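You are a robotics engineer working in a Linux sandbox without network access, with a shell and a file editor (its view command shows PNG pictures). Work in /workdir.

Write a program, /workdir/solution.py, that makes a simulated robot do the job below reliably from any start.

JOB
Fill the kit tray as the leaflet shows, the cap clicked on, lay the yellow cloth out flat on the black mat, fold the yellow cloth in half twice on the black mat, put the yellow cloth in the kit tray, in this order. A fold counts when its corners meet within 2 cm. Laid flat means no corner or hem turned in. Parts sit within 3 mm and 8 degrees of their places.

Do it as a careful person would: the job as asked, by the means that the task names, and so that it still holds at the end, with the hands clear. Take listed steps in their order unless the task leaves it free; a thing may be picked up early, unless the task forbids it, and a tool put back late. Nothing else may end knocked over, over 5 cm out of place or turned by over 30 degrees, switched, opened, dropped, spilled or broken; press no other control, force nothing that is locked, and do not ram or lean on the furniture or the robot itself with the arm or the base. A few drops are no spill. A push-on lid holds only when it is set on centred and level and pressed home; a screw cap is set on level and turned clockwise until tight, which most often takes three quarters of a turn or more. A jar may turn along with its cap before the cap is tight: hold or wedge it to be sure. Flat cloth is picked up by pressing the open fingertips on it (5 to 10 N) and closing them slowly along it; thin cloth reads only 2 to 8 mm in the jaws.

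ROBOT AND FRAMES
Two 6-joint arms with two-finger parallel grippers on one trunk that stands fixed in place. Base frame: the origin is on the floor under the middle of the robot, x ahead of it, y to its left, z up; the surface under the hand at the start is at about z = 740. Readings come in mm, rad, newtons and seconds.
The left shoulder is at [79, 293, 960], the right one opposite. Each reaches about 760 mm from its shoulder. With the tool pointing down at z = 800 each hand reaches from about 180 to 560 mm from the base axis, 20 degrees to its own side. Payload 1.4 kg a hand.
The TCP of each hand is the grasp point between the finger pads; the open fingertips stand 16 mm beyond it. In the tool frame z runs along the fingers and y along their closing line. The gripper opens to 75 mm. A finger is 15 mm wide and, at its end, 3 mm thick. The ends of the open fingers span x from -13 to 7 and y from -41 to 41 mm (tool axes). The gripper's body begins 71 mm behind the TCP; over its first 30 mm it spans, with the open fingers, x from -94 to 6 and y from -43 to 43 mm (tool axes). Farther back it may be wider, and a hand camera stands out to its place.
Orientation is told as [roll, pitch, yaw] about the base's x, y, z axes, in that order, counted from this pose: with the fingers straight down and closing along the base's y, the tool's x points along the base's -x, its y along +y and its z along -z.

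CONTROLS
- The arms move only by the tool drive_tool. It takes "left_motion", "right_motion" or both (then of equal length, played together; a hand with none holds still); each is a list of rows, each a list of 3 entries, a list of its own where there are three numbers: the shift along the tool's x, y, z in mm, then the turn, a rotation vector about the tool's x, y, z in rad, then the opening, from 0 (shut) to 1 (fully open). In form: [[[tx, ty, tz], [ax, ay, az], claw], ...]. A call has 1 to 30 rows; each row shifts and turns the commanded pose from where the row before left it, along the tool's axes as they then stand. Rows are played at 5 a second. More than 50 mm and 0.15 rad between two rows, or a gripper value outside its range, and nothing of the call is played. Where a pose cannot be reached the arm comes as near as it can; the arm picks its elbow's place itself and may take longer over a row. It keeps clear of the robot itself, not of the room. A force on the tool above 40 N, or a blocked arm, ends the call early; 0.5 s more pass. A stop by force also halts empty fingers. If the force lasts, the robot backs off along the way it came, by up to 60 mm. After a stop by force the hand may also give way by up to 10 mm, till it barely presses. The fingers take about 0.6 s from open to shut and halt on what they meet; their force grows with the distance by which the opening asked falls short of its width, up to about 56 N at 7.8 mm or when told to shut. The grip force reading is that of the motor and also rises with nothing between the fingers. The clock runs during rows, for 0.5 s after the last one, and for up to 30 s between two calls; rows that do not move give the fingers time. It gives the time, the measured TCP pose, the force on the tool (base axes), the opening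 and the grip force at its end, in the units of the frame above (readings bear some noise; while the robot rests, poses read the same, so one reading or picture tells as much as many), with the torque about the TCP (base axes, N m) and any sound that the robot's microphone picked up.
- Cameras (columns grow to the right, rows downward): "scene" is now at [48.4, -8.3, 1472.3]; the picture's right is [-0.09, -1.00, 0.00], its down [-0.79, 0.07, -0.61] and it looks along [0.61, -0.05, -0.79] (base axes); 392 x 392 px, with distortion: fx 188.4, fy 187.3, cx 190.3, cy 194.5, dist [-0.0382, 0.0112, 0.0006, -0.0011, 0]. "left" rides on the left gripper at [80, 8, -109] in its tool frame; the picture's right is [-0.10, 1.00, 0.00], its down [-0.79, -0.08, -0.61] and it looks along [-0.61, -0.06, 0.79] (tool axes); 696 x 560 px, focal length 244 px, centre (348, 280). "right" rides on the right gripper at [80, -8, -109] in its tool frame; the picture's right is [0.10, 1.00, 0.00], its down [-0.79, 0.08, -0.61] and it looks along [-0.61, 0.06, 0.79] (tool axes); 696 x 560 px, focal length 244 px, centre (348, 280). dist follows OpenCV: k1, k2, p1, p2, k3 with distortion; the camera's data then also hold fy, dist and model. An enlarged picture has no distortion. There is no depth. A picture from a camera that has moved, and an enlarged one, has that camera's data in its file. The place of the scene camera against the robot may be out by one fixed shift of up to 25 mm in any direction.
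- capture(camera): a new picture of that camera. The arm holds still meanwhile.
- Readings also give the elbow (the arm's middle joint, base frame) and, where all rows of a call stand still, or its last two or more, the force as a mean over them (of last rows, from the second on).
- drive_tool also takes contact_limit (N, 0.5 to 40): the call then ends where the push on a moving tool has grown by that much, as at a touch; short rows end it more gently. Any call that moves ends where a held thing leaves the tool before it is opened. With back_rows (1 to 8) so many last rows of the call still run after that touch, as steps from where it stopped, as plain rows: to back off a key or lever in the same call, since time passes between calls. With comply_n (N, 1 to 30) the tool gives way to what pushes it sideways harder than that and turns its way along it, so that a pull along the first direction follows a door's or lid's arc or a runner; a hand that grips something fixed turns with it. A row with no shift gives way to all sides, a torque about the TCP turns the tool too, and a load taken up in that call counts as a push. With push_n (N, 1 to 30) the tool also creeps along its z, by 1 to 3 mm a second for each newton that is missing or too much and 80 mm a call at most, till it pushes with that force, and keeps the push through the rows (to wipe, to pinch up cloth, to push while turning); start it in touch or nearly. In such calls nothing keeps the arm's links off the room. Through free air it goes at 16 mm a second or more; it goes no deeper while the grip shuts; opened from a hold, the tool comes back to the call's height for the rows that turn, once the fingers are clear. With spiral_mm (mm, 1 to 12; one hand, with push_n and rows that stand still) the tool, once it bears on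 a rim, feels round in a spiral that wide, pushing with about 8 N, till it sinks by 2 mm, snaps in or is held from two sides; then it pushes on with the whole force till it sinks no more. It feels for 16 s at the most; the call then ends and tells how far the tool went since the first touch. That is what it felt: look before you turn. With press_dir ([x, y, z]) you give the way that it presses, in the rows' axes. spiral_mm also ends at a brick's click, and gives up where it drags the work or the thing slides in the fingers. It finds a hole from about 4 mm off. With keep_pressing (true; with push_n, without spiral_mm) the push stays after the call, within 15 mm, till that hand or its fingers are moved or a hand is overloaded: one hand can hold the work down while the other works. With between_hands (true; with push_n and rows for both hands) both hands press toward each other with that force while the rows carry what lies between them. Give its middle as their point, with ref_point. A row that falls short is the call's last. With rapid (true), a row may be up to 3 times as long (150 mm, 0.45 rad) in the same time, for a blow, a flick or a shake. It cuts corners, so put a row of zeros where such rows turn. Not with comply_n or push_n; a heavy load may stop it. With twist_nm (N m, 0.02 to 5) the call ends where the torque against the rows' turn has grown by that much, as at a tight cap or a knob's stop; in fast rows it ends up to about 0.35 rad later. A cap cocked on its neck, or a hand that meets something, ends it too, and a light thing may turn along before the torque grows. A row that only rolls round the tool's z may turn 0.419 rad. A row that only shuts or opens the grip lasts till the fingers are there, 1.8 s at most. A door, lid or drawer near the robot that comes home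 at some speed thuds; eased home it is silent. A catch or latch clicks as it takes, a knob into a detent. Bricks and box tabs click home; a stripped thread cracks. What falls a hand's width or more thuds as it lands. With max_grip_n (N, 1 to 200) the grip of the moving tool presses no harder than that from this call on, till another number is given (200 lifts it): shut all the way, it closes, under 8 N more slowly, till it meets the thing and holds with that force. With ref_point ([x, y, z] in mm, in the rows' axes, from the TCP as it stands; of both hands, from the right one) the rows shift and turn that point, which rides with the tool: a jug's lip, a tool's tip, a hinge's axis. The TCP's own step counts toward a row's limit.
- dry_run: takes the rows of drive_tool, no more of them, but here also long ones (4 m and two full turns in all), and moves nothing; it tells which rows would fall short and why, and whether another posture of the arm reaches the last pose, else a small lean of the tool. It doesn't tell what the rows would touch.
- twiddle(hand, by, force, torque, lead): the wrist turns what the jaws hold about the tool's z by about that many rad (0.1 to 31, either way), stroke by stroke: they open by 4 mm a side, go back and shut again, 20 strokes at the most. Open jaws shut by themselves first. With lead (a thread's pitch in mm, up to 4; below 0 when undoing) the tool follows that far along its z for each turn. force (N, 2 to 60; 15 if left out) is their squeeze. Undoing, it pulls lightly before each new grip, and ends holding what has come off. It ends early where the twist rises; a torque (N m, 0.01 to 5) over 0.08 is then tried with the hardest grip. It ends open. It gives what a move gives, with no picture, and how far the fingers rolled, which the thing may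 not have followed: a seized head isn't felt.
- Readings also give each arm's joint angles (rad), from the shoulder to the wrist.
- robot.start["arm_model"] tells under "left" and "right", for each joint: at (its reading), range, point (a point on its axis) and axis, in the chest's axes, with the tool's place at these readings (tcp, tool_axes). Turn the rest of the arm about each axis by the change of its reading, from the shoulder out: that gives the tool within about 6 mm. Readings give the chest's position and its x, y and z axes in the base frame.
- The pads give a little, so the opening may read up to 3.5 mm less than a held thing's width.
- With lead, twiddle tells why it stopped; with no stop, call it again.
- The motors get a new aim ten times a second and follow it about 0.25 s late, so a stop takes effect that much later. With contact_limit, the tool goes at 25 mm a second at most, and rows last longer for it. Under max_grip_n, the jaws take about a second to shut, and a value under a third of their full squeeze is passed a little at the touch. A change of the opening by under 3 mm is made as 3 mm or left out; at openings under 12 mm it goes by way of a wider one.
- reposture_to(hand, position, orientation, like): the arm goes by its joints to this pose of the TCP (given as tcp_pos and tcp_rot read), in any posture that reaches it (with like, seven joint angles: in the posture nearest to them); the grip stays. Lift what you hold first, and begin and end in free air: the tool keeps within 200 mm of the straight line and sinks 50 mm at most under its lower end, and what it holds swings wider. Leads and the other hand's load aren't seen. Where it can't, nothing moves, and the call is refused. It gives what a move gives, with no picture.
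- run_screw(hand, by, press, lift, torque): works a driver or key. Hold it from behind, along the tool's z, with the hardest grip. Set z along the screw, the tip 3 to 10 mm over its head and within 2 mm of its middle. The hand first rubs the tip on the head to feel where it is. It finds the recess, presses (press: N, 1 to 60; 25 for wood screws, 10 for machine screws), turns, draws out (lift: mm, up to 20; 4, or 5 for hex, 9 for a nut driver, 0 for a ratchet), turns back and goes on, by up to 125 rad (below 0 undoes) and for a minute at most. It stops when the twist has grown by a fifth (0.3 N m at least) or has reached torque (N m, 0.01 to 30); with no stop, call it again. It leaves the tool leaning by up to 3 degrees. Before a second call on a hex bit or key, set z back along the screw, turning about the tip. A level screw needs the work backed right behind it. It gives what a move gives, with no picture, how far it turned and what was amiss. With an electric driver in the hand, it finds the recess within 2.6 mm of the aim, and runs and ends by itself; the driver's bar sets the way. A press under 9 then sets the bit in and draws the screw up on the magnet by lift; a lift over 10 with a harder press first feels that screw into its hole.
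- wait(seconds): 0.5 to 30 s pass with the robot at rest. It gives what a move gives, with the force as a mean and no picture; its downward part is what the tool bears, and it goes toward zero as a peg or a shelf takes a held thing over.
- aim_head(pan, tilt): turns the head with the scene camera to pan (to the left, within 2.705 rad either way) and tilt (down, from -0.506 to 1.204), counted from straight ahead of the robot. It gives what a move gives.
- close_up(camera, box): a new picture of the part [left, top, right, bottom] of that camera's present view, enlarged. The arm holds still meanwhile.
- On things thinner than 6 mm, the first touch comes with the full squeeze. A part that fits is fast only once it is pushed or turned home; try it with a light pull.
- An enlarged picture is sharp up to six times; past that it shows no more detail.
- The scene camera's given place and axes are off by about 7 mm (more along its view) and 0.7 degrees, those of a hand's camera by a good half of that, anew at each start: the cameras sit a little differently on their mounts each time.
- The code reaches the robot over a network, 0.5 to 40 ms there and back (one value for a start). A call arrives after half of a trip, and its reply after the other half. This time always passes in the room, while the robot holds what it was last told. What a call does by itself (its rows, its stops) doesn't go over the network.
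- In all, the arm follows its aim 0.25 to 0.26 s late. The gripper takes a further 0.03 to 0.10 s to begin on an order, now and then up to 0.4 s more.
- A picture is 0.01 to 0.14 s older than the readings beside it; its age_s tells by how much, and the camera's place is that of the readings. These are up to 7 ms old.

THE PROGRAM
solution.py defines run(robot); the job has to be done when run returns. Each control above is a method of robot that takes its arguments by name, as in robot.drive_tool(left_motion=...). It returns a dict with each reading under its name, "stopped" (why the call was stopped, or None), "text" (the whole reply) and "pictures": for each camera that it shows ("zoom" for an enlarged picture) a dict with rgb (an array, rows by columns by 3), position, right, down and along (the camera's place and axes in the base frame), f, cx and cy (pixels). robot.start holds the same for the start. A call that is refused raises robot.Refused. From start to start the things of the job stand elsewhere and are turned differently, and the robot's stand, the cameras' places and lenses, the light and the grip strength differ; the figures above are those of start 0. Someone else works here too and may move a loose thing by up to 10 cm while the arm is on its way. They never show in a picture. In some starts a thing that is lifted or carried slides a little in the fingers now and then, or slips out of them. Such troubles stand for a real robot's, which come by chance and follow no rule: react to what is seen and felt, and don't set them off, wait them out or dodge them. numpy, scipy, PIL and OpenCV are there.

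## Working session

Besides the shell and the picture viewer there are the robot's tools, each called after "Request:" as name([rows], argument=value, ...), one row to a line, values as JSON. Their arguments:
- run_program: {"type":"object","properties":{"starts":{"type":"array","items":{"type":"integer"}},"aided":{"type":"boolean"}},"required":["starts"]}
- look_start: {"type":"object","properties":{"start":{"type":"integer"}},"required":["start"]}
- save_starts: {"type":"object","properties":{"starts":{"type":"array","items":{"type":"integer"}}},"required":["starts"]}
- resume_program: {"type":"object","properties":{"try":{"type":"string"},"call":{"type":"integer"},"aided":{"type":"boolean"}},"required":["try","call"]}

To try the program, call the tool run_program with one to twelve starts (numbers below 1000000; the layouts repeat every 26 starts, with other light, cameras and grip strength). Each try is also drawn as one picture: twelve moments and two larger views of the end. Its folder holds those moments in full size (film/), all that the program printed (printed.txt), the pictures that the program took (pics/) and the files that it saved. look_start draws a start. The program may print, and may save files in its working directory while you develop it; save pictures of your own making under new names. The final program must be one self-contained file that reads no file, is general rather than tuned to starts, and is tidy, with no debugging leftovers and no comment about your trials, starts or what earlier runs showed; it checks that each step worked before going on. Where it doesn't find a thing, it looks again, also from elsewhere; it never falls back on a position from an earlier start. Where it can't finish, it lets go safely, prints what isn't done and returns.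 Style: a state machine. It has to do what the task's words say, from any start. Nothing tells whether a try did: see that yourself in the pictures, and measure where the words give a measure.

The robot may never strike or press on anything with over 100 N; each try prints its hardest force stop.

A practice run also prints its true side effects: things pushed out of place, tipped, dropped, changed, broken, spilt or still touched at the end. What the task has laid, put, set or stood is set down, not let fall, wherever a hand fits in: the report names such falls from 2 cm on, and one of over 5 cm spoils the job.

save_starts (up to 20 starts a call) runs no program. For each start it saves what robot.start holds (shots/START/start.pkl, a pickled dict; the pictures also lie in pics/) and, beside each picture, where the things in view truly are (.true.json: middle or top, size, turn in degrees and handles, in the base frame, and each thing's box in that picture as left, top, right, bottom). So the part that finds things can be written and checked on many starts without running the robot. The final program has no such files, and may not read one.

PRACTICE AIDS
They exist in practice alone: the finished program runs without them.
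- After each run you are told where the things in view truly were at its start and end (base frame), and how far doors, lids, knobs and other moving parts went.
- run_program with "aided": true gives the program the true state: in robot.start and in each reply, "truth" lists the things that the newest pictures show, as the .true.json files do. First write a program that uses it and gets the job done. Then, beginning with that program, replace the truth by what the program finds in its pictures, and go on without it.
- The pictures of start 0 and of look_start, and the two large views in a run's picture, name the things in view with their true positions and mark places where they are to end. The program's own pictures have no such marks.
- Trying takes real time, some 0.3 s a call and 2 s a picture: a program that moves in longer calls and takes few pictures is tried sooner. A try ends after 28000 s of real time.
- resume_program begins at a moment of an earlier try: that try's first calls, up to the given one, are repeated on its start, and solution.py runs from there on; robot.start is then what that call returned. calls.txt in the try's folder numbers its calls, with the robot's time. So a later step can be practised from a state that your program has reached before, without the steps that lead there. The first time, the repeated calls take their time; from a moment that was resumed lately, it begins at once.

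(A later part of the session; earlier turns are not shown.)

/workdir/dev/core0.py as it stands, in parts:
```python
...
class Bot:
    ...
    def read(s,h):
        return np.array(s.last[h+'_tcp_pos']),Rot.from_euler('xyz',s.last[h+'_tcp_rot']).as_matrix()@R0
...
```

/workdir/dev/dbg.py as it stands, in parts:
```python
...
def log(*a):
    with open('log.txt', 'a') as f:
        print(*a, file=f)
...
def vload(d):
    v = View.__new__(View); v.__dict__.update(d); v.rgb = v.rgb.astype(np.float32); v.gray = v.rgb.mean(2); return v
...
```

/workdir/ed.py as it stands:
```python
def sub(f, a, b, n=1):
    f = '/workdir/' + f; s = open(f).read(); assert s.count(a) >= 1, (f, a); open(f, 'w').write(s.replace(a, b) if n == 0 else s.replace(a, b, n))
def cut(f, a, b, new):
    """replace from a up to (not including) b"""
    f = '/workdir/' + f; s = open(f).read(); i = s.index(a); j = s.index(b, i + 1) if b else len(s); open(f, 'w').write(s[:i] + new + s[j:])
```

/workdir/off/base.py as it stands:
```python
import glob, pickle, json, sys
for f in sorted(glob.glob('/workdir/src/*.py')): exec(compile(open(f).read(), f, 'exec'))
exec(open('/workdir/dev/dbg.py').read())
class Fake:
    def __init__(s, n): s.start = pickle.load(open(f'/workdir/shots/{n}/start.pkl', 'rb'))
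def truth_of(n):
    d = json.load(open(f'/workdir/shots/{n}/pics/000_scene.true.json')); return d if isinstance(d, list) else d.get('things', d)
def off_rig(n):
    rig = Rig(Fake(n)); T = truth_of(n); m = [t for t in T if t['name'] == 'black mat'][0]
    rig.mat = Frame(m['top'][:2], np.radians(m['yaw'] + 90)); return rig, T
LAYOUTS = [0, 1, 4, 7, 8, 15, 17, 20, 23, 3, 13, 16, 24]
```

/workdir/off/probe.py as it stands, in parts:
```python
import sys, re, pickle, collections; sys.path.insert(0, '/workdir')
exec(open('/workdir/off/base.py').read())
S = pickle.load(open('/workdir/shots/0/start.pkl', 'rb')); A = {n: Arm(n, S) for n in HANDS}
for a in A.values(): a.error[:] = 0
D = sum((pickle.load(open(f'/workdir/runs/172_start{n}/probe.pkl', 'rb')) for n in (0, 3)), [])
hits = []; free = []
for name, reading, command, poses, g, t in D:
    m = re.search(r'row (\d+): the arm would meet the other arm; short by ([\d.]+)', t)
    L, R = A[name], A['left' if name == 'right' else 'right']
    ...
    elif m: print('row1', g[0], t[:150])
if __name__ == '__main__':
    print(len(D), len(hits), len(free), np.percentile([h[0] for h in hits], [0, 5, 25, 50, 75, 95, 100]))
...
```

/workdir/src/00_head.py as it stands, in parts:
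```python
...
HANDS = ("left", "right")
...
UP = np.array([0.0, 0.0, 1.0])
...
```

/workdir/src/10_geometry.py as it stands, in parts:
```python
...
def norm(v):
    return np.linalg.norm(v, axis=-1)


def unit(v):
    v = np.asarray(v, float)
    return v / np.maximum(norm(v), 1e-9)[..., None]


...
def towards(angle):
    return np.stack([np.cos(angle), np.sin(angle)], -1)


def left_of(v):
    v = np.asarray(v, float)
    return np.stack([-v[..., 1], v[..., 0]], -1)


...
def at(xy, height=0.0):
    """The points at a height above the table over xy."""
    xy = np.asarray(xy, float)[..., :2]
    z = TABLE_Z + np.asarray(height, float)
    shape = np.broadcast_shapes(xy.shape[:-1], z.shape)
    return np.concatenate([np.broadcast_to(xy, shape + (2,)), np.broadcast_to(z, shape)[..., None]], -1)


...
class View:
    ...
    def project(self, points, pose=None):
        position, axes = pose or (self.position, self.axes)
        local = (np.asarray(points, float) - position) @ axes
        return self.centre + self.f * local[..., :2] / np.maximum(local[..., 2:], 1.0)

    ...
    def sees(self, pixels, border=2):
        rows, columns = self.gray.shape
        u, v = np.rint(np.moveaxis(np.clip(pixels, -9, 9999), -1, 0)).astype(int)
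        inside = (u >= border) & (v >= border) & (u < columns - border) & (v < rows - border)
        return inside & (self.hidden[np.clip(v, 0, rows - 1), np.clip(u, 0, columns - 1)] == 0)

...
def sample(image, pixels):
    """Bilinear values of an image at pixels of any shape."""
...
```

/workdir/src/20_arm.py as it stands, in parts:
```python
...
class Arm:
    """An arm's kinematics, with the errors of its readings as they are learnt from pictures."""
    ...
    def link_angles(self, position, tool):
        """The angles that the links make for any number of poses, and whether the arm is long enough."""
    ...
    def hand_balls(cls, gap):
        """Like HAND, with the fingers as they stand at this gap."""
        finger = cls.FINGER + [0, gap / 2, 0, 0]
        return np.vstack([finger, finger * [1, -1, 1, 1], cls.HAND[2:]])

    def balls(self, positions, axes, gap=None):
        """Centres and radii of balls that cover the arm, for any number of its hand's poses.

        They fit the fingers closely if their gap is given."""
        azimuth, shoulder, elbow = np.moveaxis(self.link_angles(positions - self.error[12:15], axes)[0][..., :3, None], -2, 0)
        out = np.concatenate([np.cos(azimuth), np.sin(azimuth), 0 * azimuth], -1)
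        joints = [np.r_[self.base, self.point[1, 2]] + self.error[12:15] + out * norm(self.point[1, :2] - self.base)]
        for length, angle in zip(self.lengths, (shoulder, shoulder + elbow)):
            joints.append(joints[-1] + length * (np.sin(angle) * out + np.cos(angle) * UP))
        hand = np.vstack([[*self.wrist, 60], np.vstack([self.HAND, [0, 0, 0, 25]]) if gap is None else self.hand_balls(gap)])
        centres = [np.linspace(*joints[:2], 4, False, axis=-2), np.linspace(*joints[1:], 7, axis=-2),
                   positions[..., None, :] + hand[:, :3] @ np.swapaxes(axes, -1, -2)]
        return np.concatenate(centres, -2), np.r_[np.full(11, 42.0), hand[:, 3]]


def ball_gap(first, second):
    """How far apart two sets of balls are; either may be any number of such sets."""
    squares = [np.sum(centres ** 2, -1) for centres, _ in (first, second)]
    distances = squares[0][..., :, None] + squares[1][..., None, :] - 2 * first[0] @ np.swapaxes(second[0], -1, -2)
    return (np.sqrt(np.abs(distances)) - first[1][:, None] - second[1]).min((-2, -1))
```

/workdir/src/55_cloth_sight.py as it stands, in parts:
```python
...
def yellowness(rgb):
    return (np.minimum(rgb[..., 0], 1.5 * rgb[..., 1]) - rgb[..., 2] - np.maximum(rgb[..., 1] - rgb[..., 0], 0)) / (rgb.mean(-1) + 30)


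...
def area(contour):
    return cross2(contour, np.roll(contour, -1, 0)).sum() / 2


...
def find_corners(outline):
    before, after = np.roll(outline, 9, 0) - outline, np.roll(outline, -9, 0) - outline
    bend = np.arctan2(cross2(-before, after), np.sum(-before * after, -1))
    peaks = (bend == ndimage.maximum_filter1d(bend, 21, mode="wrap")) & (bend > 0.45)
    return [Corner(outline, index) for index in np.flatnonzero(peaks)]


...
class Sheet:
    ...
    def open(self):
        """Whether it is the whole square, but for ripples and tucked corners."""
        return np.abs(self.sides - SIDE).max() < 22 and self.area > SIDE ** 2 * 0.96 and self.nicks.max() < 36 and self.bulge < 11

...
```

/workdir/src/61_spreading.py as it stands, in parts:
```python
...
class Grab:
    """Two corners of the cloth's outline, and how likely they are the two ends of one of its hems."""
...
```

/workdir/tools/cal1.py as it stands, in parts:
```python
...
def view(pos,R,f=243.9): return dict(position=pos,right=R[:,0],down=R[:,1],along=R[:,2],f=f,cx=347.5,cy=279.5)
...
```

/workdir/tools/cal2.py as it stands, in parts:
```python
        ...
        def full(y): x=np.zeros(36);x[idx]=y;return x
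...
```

```bash
cd /workdir; cat > off/probe2.py <<'P'
exec(open('/workdir/off/base.py').read()); import re
from scipy.optimize import least_squares
S = pickle.load(open('/workdir/shots/0/start.pkl', 'rb')); A = {n: Arm(n, S) for n in HANDS}
for a in A.values(): a.error[:] = 0
D = sum((pickle.load(open(f'/workdir/runs/172_start{n}/probe.pkl', 'rb')) for n in (0, 3)), [])
def one(L, p):
    c = L.balls(*p)[0]; az = L.link_angles(*p)[0][0]; across = np.r_[left_of(towards(az)), 0]; hand = unit(c[11] - c[10]); hinge = np.cross(across, hand); f = p[1][:, 2]
    return c[:11], p[0], p[1], c[11], np.c_[hinge, across, hand], np.c_[hinge, np.cross(f, hinge), f]
def data(which):
    H, F = [], []
    for name, reading, command, poses, g, t in D:
        L, R = A[name], A['left' if name == 'right' else 'right']; own = one(L, (reading, command)[which])
        m = re.search(r'row (\d+): the arm would meet the other arm; short by ([\d.]+) mm and ([\d.]+)', t)
        if m and int(m[1]) > 1:
            k = int(m[1]) - 1; H.append(own + one(R, (poses[k][0] + unit(poses[0][0] - poses[-1][0]) * min(float(m[2]), 6), poses[k][1])))
        m = re.search(r'row (\d+):', t); n = len(poses) if 'every' in t else int(m[1]) - 3
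        F += [own + one(R, poses[k]) for k in {n - 1} if n > 0]
    return [[np.array(v) for v in zip(*X)] for X in (H, F)]
def gaps(x, N, S):
    b = x[3:].reshape(-1, 4); parts = np.split(b, np.cumsum(N)[:-1]); rr = np.r_[np.full(4, x[0]), np.linspace(x[1], x[2], 7), b[:, 3]]
    c = [np.concatenate([S[i], *[S[i + o][:, None] + p[:, :3] @ np.swapaxes(S[i + a], 1, 2) for p, o, a in zip(parts, (1, 3, 3), (2, 4, 5))]], 1) for i in (0, 6)]
    return ball_gap((c[0], rr), (c[1], rr))
for which in (0, 1):
  H, F = data(which)
  for hand, l4, l5 in (([[-44, 0, -110, 45], [-20, 0, -50, 30], [84, 0, -114, 25], [0, 25, 0, 15], [0, -25, 0, 15], [-18, 24, -88, 30], [-18, -24, -88, 30], [-68, 0, -88, 30]], [[0, 0, 0, 45], [0, 0, -40, 45], [40, 0, 0, 40], [-40, 0, 0, 40], [0, 30, -74, 40], [0, -30, -74, 40]], [[0, 0, 30, 40], [0, 0, -30, 40]]),):
    N = [len(hand), len(l4), len(l5)]; x0 = np.r_[45, 45, 45, np.ravel(hand + l4 + l5)].astype(float)
    f = lambda x: np.r_[gaps(x, N, H), np.minimum(gaps(x, N, F), 0), (x - x0) * 0.12]
    x = least_squares(f, x0 + 0.5, loss='soft_l1', f_scale=3, x_scale=10, max_nfev=50).x
    print(which, np.percentile(gaps(x, N, H), [0, 2, 10, 25, 50, 75, 90, 98, 100]), np.percentile(gaps(x, N, F), [0, 2, 10])); print(x[:3].round(), [p.round().astype(int).tolist() for p in np.split(x[3:].reshape(-1, 4), np.cumsum(N)[:-1])])
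P
time python3 off/probe2.py
```

```text
0 [-10.96  -7.48  -4.84  -2.19   0.2    2.65   6.18  10.22  31.46] [-5.79 -1.94  0.17]
[45. 20. 39.] [[[-42, -14, -112, 9], [-16, 6, -44, 17], [98, -3, -121, 7], [1, 23, 1, 5], [7, -15, -6, 6], [-21, 46, -85, 10], [-11, -15, -94, 7], [-96, -15, -86, 9]], [[2, 2, -4, 38], [-6, 1, -52, 47], [38, 1, -1, 14], [-63, 1, 1, 36], [-4, 16, -71, 37], [-8, -9, -69, 44]], [[0, -8, 16, 27], [12, -1, -27, 33]]]
1 [-11.68  -6.84  -4.01  -1.93  -0.04   2.45   6.18  10.76  28.52] [-7.32 -1.91  1.1 ]
[45. 29. 38.] [[[-53, 2, -119, 9], [-12, 6, -36, 19], [95, -4, -119, 6], [1, 26, 1, 6], [5, -21, -8, 3], [-4, 36, -82, 10], [-21, -9, -91, 11], [-94, -13, -73, 10]], [[8, 4, 0, 33], [-1, 0, -50, 47], [45, 2, -8, 9], [-63, 0, 2, 36], [-7, 14, -65, 39], [-9, -8, -66, 46]], [[-3, 0, 13, 34], [3, -1, -20, 37]]]
real	0m34.119s
user	0m32.459s
sys	0m10.648s
```

```bash
cd /workdir; python3 - <<'P'
from ed import *
cut('src/20_arm.py', '''        hand = np.vstack([[*self.wrist, 60]''', '''

def ball_gap''', '''        wrist = positions + axes @ self.wrist
        palm = unit(wrist - joints[2])
        motor = wrist + 63 * np.cross(palm, np.cross(UP, out))
        hand = np.vstack([self.HAND, [0, 0, 0, 25]]) if gap is None else self.hand_balls(gap)
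        hand = hand[hand[:, 2] > -160]
        centres = [np.linspace(*joints[:2], 4, False, axis=-2), np.linspace(*joints[1:], 7, axis=-2),
                   np.stack([wrist, wrist - 55 * palm, motor], -2), positions[..., None, :] + hand[:, :3] @ np.swapaxes(axes, -1, -2)]
        return np.concatenate(centres, -2), np.r_[np.full(10, 40.0), 45, 40, 47, 37, hand[:, 3]]
''')
P
sed -n '/def balls/,/^def ball_gap/p' src/20_arm.py | tail -12; python3 off/probe.py | head -24 | cut -c1-150; grep -n "balls(" src/59_parts.py src/62_folding.py | cut -c1-200
```

```text
            joints.append(joints[-1] + length * (np.sin(angle) * out + np.cos(angle) * UP))
        wrist = positions + axes @ self.wrist
        palm = unit(wrist - joints[2])
        motor = wrist + 63 * np.cross(palm, np.cross(UP, out))
        hand = np.vstack([self.HAND, [0, 0, 0, 25]]) if gap is None else self.hand_balls(gap)
        hand = hand[hand[:, 2] > -160]
        centres = [np.linspace(*joints[:2], 4, False, axis=-2), np.linspace(*joints[1:], 7, axis=-2),
                   np.stack([wrist, wrist - 55 * palm, motor], -2), positions[..., None, :] + hand[:, :3] @ np.swapaxes(axes, -1, -2)]
        return np.concatenate(centres, -2), np.r_[np.full(10, 40.0), 45, 40, 47, 37, hand[:, 3]]


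def ball_gap(first, second):
row1 49.309652322686674 right hand would fall short: row 1, 2, 3, 4, 5, 6, 7, 8, 9, 10, 11, 12, 13, 14, 15, 16, 17, 18, 19, 20, 21, 22, 23, 24, 25, 26
612 353 171 [-50.8  -33.37 -17.59  -7.17  -1.16   6.19  21.29]
(13, 13) 62 [-12.  -2.  10.]
(18, 19) 44 [-42. -16.   1.]
(11, 13) 27 [-6. -1.  7.]
(16, 19) 23 [-39. -16.  -1.]
(12, 13) 22 [-5.  1. 10.]
(18, 18) 19 [-42. -19.  -4.]
(16, 18) 16 [-33. -14.   6.]
(19, 19) 15 [-51. -21.  -1.]
(17, 18) 13 [-31. -20.  -3.]
(13, 18) 11 [-22.   0.  21.]
(13, 23) 10 [-21.  -2.  11.]
(14, 15) 10 [-31. -19.  -3.]
(17, 19) 7 [-36. -13.   4.]
(9, 13) 6 [-6. -4.  3.]
(18, 23) 6 [-43. -25.  -5.]
(13, 21) 4 [-23.  -8.  -4.]
(13, 19) 4 [-6. -1. 14.]
(8, 13) 4 [-9. -7.  5.]
(14, 23) 4 [-35. -11.   3.]
(11, 23) 3 [-15. -14. -14.]
(20, 23) 3 [-17. -17. -13.]
(19, 23) 3 [-18. -16.  -6.]
src/59_parts.py:114:        self.inside, arm.load = inside, self.part.balls(*inside)
src/59_parts.py:326:        balls = Arm.hand_balls(self.OPENING)
src/62_folding.py:148:        passing = [arm.balls(jaw_tcp(xy, height, plan.axes(shares)), plan.axes(shares), JAW_GAP) for xy, height, shares in stations]
src/62_folding.py:160:            cost[good] += crowding(ball_gap(other.balls(tcp_for(at(spots[good]), axes[good]), axes[good], PIN_GAP), passing) + APART - 12)
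```

```bash
cd /workdir; cat > off/corners.py <<'P'
exec(open('/workdir/off/base.py').read())
def looks():
    out, seen = [], set()
    for f in sorted(glob.glob('/workdir/runs/*/d[0-9]*.pkl')):
        d = pickle.load(open(f, 'rb'))
        if d.get('C') is None or d['outline'] is None: continue
        A = area(d['outline']); key = tuple((d['C'][:, :2] / 6).round().ravel())
        if key in seen: continue
        seen.add(key); d['f'] = f; d['area'] = A; d['view'] = vload(d['view']); C = d['C']
        if A < 19000 and max(norm(a - b) for a in C for b in C) < 70: continue
        out.append(d)
    return out
def patch(view, c, size=64, back=12):
    s = np.arange(size); u, v = np.meshgrid(s - size / 2, s - back)
    p = c.xy + u[..., None] * left_of(c.inward) + v[..., None] * c.inward
    px = view.project(at(p, 3)).astype(np.float32)
    return cv2.remap(view.rgb, px[..., 0], px[..., 1], cv2.INTER_LINEAR)
if __name__ == '__main__':
    L = looks(); print(len(L), np.histogram([d['area'] / 65000 for d in L], [0, .3, .4, .5, .6, .7, .8, .9, 1.1])[0])
    T, F = [], []
    for d in L:
        if d['area'] > 52000: continue
        for c in find_corners(d['outline']):
            e = norm(d['C'][:, :2] - c.xy).min(); (T if e < 12 else F if e > 30 else []).append((c.belief, patch(d['view'], c)))
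    print(len(T), len(F)); rng = np.random.default_rng(0); F = [f for f in F if f[0] > 0.2]; print(len(F), sum(t[0] > .2 for t in T))
    rows = []
    for X in (T, F):
        ims = [X[i][1] for i in rng.permutation(len(X))[:90]]
        rows += [np.hstack(ims[i:i + 18]) for i in range(0, 90, 18)] + [np.zeros((8, 64 * 18, 3))]
    cv2.imwrite('/workdir/view/b.png', cv2.resize(np.vstack(rows)[..., ::-1].astype(np.uint8), None, fx=1.4, fy=1.4))
P
python3 off/corners.py
```

```text
Traceback (most recent call last):
  File "/workdir/off/corners.py", line 19, in <module>
    L = looks(); print(len(L), np.histogram([d['area'] / 65000 for d in L], [0, .3, .4, .5, .6, .7, .8, .9, 1.1])[0])
  File "/workdir/off/corners.py", line 6, in looks
    if d.get('C') is None or d['outline'] is None: continue
                             ~^^^^^^^^^^^
KeyError: 'outline'
```

View /workdir/view/b.png

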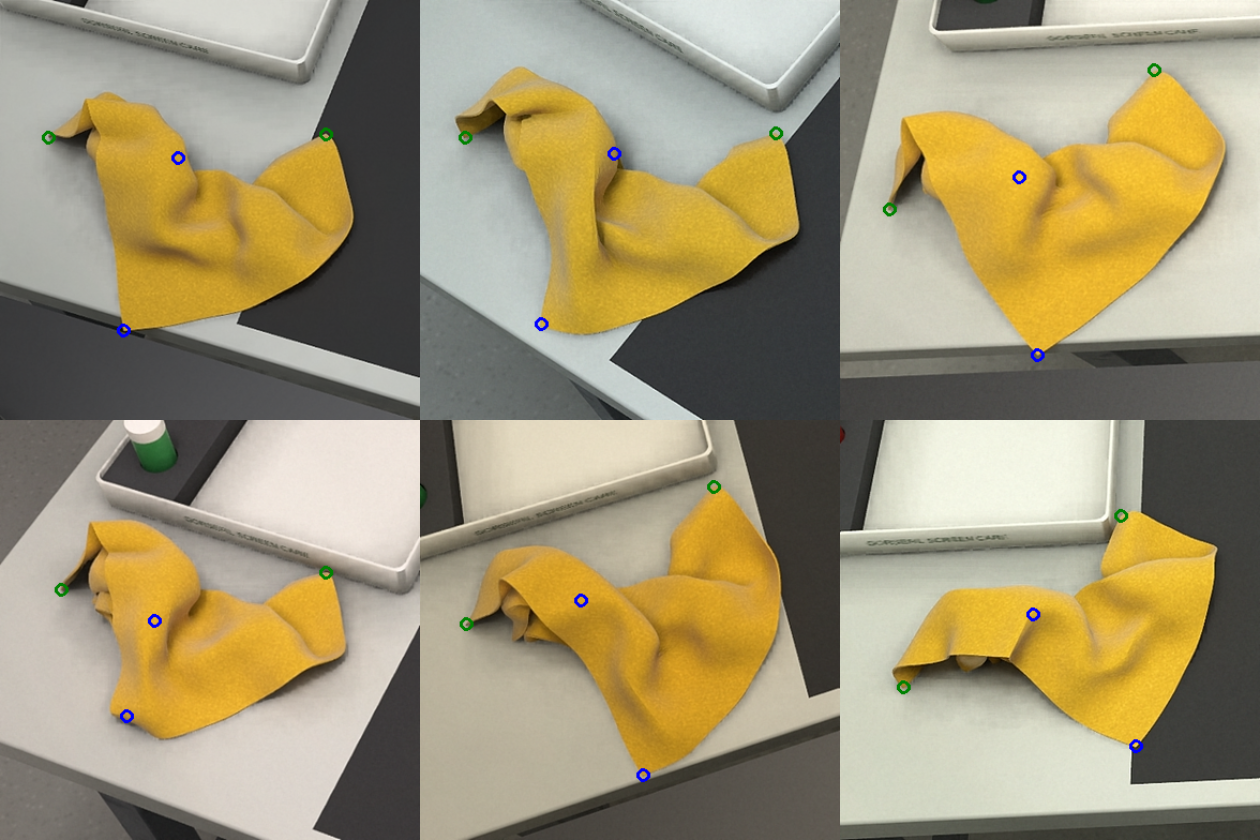

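```bash
cd /workdir; sed -i "s/d\['outline'\] is None/d.get('outline') is None/" off/corners.py; python3 off/corners.py
```

```text
160 [ 7 21 33 12  3  8  9 67]
219 350
131 161
```

View /workdir/view/b.png

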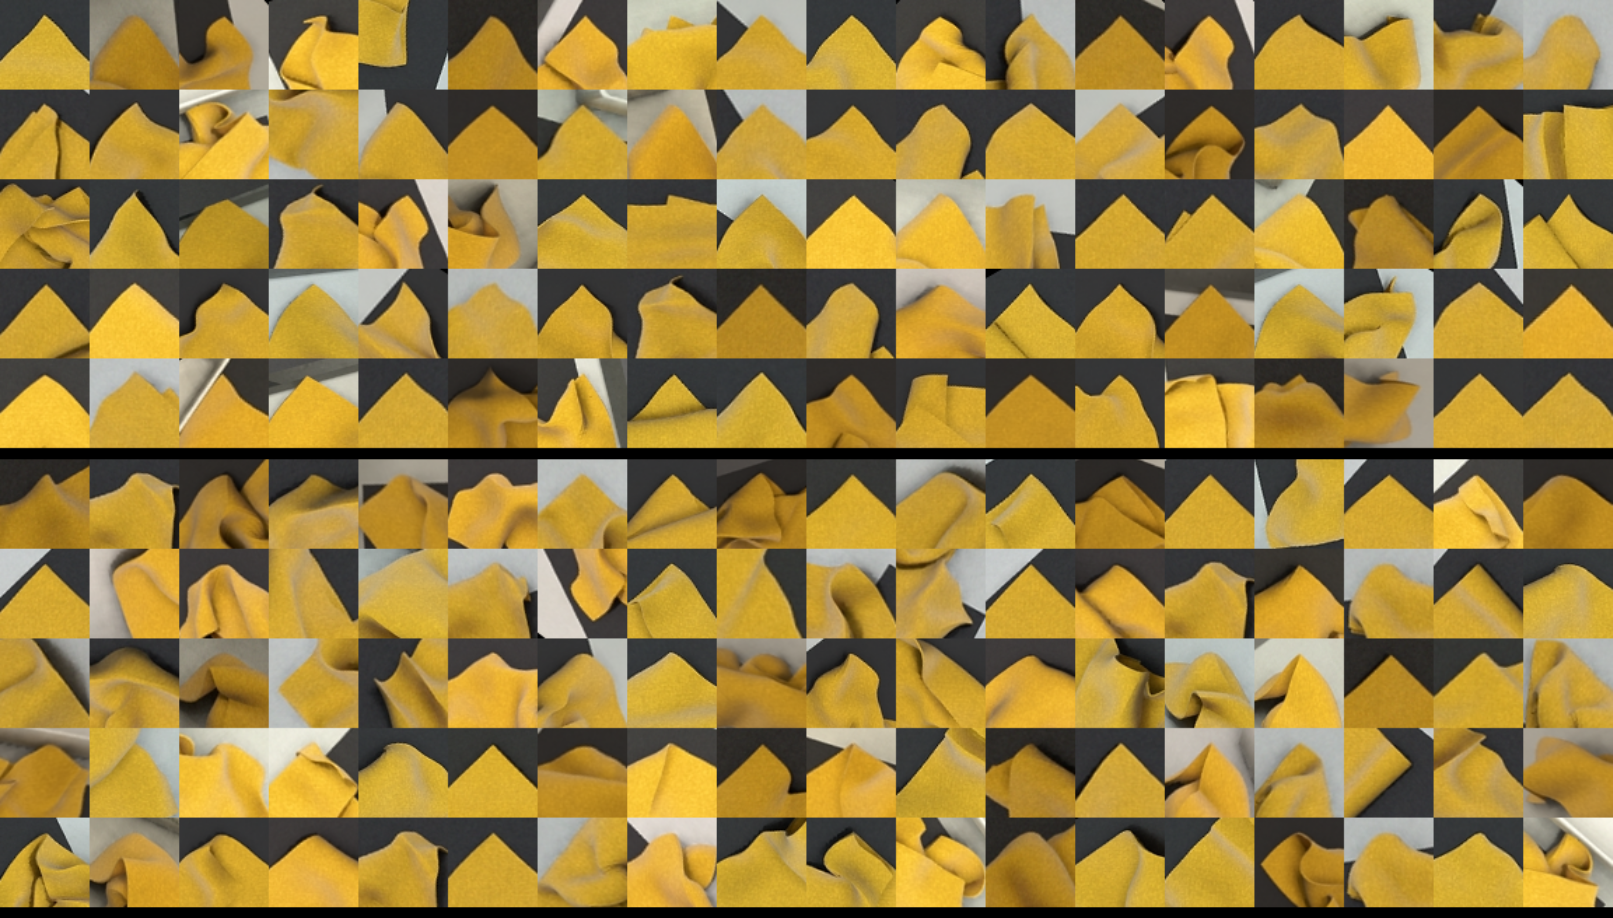

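```bash
cd /workdir; cat > off/corners2.py <<'P'
exec(open('/workdir/off/corners.py').read().replace("__name__ == '__main__'", 'False'))
from scipy.optimize import minimize
L = [d for d in looks() if d['area'] < 60000]
def shade(view, c, R):
    steps = np.arange(-R, R + 1.0); off = np.stack(np.meshgrid(steps, steps), -1); px = view.project(at(c.xy + off, 3))
    y = sample(yellowness(view.rgb), px) > 0.6; m = ndimage.binary_erosion(y, iterations=2) & (norm(off) < R) & view.sees(px)
    if m.sum() < 40: return None
    g = np.log(sample(view.gray, px) + 1); w = ndimage.gaussian_filter(m * 1.0, 1.2); g = ndimage.gaussian_filter(g * m, 1.2) / np.maximum(w, 1e-3)
    return g[m].std(), np.percentile(np.hypot(*np.gradient(g))[ndimage.binary_erosion(m)], 98) if ndimage.binary_erosion(m).any() else .05, m.sum() / (np.pi * R * R)
X, Y, Gp, B, K = [], [], [], [], []
for n, d in enumerate(L):
    cs = find_corners(d['outline']); o = d['outline']; es = [norm(d['C'][:, :2] - c.xy).min() for c in cs]
    if min(es) > 7: print('skip', d['f'][14:], round(min(es))); continue
    hull = cv2.convexHull(o.astype(np.float32)); mid = o.mean(0); far = norm(o - mid).max()
    for c, e in zip(cs, es):
        s1, s2 = shade(d['view'], c, 20), shade(d['view'], c, 36)
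        if 16 < e < 28 or s1 is None or s2 is None: continue
        long = [norm(o[(c.index + k) % len(o)] - o[(c.index - k) % len(o)]) / (2 * k) for k in (15, 40)]
        X.append([min(abs(c.angle - np.pi / 2), 1.2), np.log(c.blunt + 1), np.log(c.waver + .3), np.log(s1[0] + .005), np.log(s2[0] + .005), np.log(s1[1] + .002), np.log(s2[1] + .002), s2[2], norm(c.xy - mid) / far, np.log(1 + max(cv2.pointPolygonTest(hull, tuple(map(float, c.xy)), True), 0)), long[0], long[1], c.belief])
        Y.append(e <= 16); Gp.append(d['f'].split('start')[1].split('/')[0]); K.append((n, c))
X, Y, Gp = np.array(X), np.array(Y), np.array(Gp); names = 'angle blunt waver std20 std36 grad20 grad36 fill far hull long15 long40 belief'.split(); print(len(Y), Y.mean(), len(set(Gp)))
def fit(A, y):
    m, s = A.mean(0), A.std(0); Z = np.c_[(A - m) / s, np.ones(len(A))]
    w = minimize(lambda w: np.logaddexp(0, -(2 * y - 1) * (Z @ w)).sum() + .5 * (w[:-1] ** 2).sum(), np.zeros(Z.shape[1])).x
    return np.r_[w[:-1] / s, w[-1] - (w[:-1] * m / s).sum()]
def cv(cols):
    p = np.zeros(len(Y))
    for g in set(Gp): w = fit(X[Gp != g][:, cols], Y[Gp != g]); p[Gp == g] = X[Gp == g][:, cols] @ w[:-1] + w[-1]
    return np.logaddexp(0, -(2 * Y - 1) * p).mean(), ((p > 0) == Y).mean()
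print('belief', cv([12])); cols = []
for _ in range(7):
    r = sorted((cv(cols + [k]), k) for k in range(12) if k not in cols); cols.append(r[0][1]); print(names[cols[-1]], np.round(r[0][0], 3), fit(X[:, cols], Y).round(2))
P
python3 off/corners2.py
```

```text
664 0.4171686746987952 10
belief (np.float64(0.5898314422127084), np.float64(0.7213855421686747))
fill [0.54 0.78] [-14.91   4.15]
std36 [0.52 0.79] [-13.71  -0.53   2.26]
long15 [0.52 0.79] [-12.63  -0.57  -2.09   3.42]
far [0.51 0.8 ] [-9.66 -0.47 -2.52  2.55  1.09]
blunt [0.51 0.79] [-9.91 -0.5  -2.11  2.55  0.32  0.45]
angle [0.51 0.8 ] [-8.17 -0.45 -2.11  2.6   0.35 -0.54  0.27]
waver [0.51 0.79] [-8.72 -0.55 -1.74  2.55  0.33 -0.84  0.59  0.19]
```

```bash
cd /workdir; cat >> off/corners2.py <<'P'
cols = [7, 4, 10, 8]; w = fit(X[:, cols], Y); p = X[:, cols] @ w[:-1] + w[-1]
bad = [i for i in np.argsort(-p) if not Y[i]][:16]; ims = []
for i in bad:
    d, c = L[K[i][0]], K[i][1]; v = d['view']; im = v.rgb[..., ::-1].astype(np.uint8).copy()
    for t in d['C']: cv2.circle(im, tuple(int(k) for k in v.project(t)), 6, (255, 0, 0), 2)
    cv2.circle(im, tuple(int(k) for k in v.project(at(c.xy, 3))), 9, (0, 0, 255), 2); im = cv2.resize(im, (200, 200)); cv2.putText(im, d['f'][14:-4], (2, 12), 0, .42, (0, 0, 255), 1); ims.append(im)
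cv2.imwrite('/workdir/view/b.png', np.vstack([np.hstack(ims[:8]), np.hstack(ims[8:])]))
P
python3 off/corners2.py >/dev/null
```

```text
(no output)
```

View /workdir/view/b.png

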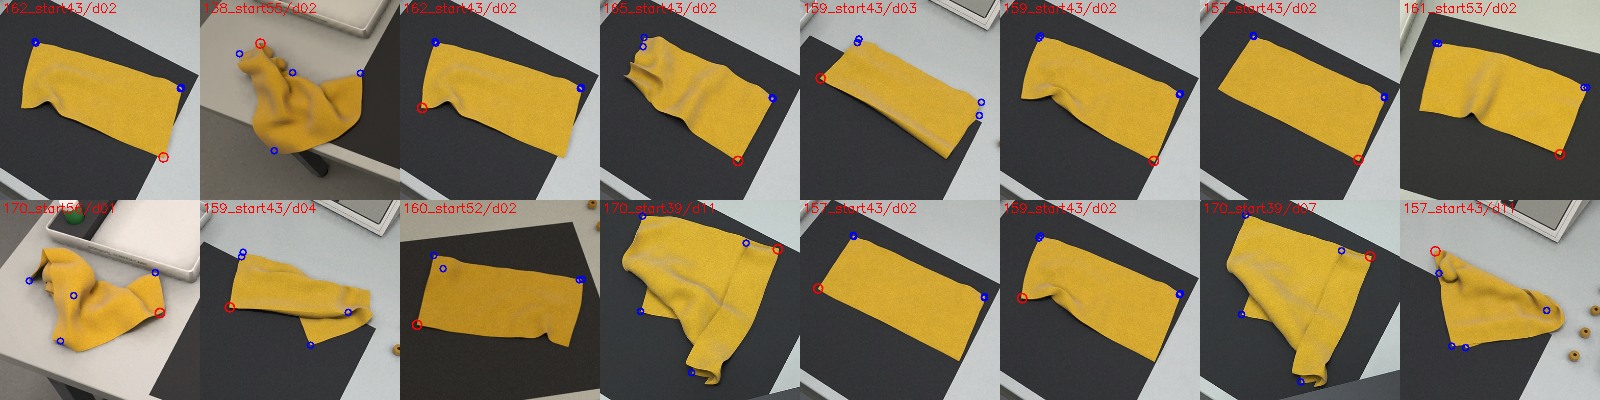

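```bash
cd /workdir; sed -i "s/^L = \[d for d in looks() if d\['area'\] < 60000\]/L = [d for d in looks() if d['area'] < 60000 and not 154 < int(d['f'][14:17]) < 170]/" off/corners2.py; python3 off/corners2.py; sed -n 262,272p src/60_cloth_moves.py; grep -n "self.take(\|\.plan(\|\.hints\|\.pinch(" src/62_folding.py
```

```text
526 0.42395437262357416 10
belief (np.float64(0.5586847840674457), np.float64(0.7490494296577946))
fill [0.49 0.82] [-18.6    5.29]
std36 [0.47 0.81] [-17.27  -0.6    3.18]
long40 [0.46 0.81] [-15.16  -0.68  -2.65   4.22]
far [0.46 0.82] [-13.15  -0.63  -2.86   1.73   2.54]
angle [0.46 0.82] [-11.53  -0.57  -2.73   1.81  -0.56   2.34]
long15 [0.46 0.82] [-11.25  -0.55  -1.5    1.95  -0.62  -1.86   2.78]
blunt [0.46 0.82] [-11.17  -0.58  -1.36   1.96  -0.72  -1.45   0.37   1.93]
        """Let go of a ridge that lies on its side: open a little and draw the fingers back."""
        self.rig.grip(dict.fromkeys(arms, 0.25), 3)
        self.holding -= set(arms)
        backs = {arm: (arm.goal[0] - arm.goal[1][:, 2] * 30, arm.goal[1]) for arm in arms}
        self.rig.move({arm: [back, (back[0] + UP * 50, back[1])] for arm, back in backs.items()}, step=10)

    def lower(self, arms):
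        """Bring the hands that hold the cloth down to the bench, over the mat if they can get there; True if they did."""
        mat = self.rig.mat
        for within in (60, 0, np.inf):
            tips = np.array([self.tip(arm) for arm in arms])
218:            pinch = self.plan(spots, dict.fromkeys(spots, left_of(line)), senses={folder: -folder.side})
246:        if not self.pinch(spots, 56):
```

```bash
cd /workdir; cat >> off/corners2.py <<'P'
cols = [7, 4, 11]; w = fit(X[:, cols], Y); p = X[:, cols] @ w[:-1] + w[-1]; bel = 1 / (1 + np.exp(-p)); rows = []; Gq = []
for i in range(len(Y)):
    for j in range(i):
        if K[i][0] != K[j][0]: continue
        d = L[K[i][0]]; a, b = K[i][1], K[j][1]; g = Grab(d['outline'], a, b); o = d['outline']
        if g.chord < 150: continue
        ka, kb = [norm(d['C'][:, :2] - c.xy).argmin() for c in (a, b)]; ahead = (b.index - a.index) % len(o); arc = min(ahead, len(o) - ahead)
        rows.append((Y[i] and Y[j], Y[i] and Y[j] and (ka - kb) % 2 == 1, g.chord, arc, g.hem, bel[i] * bel[j], g.worth, d['area']))
R = np.array(rows, float); T = R[R[:, 0] == 1]
print('pairs', len(R), len(T), T[:, 1].sum())
for name, k, bins in (('chord', 2, [150, 170, 200, 220, 235, 250, 258, 265, 400]), ('arc', 3, [150, 210, 230, 250, 265, 280, 310, 350, 600]), ('hem', 4, [0, .05, .15, .3, .4, .6, .8, 1])):
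    S = T if k == 2 else T[T[:, 2] < 260]
    print(name, [(lo, int(S[(S[:, k] >= lo) & (S[:, k] < hi), 1].sum()), int(((S[:, k] >= lo) & (S[:, k] < hi)).sum())) for lo, hi in zip(bins, bins[1:])])
P
python3 off/corners2.py | tail -4
```

```text
pairs 918 201 125.0
chord [(150, 8, 11), (170, 30, 39), (200, 27, 30), (220, 21, 25), (235, 24, 28), (250, 15, 20), (258, 0, 5), (265, 0, 43)]
arc [(150, 16, 16), (210, 14, 14), (230, 31, 34), (250, 44, 48), (265, 3, 6), (280, 8, 12), (310, 7, 14), (350, 2, 12)]
hem [(0, 27, 33), (0.05, 13, 15), (0.15, 22, 31), (0.3, 24, 35), (0.4, 12, 14), (0.6, 10, 11), (0.8, 17, 17)]
```

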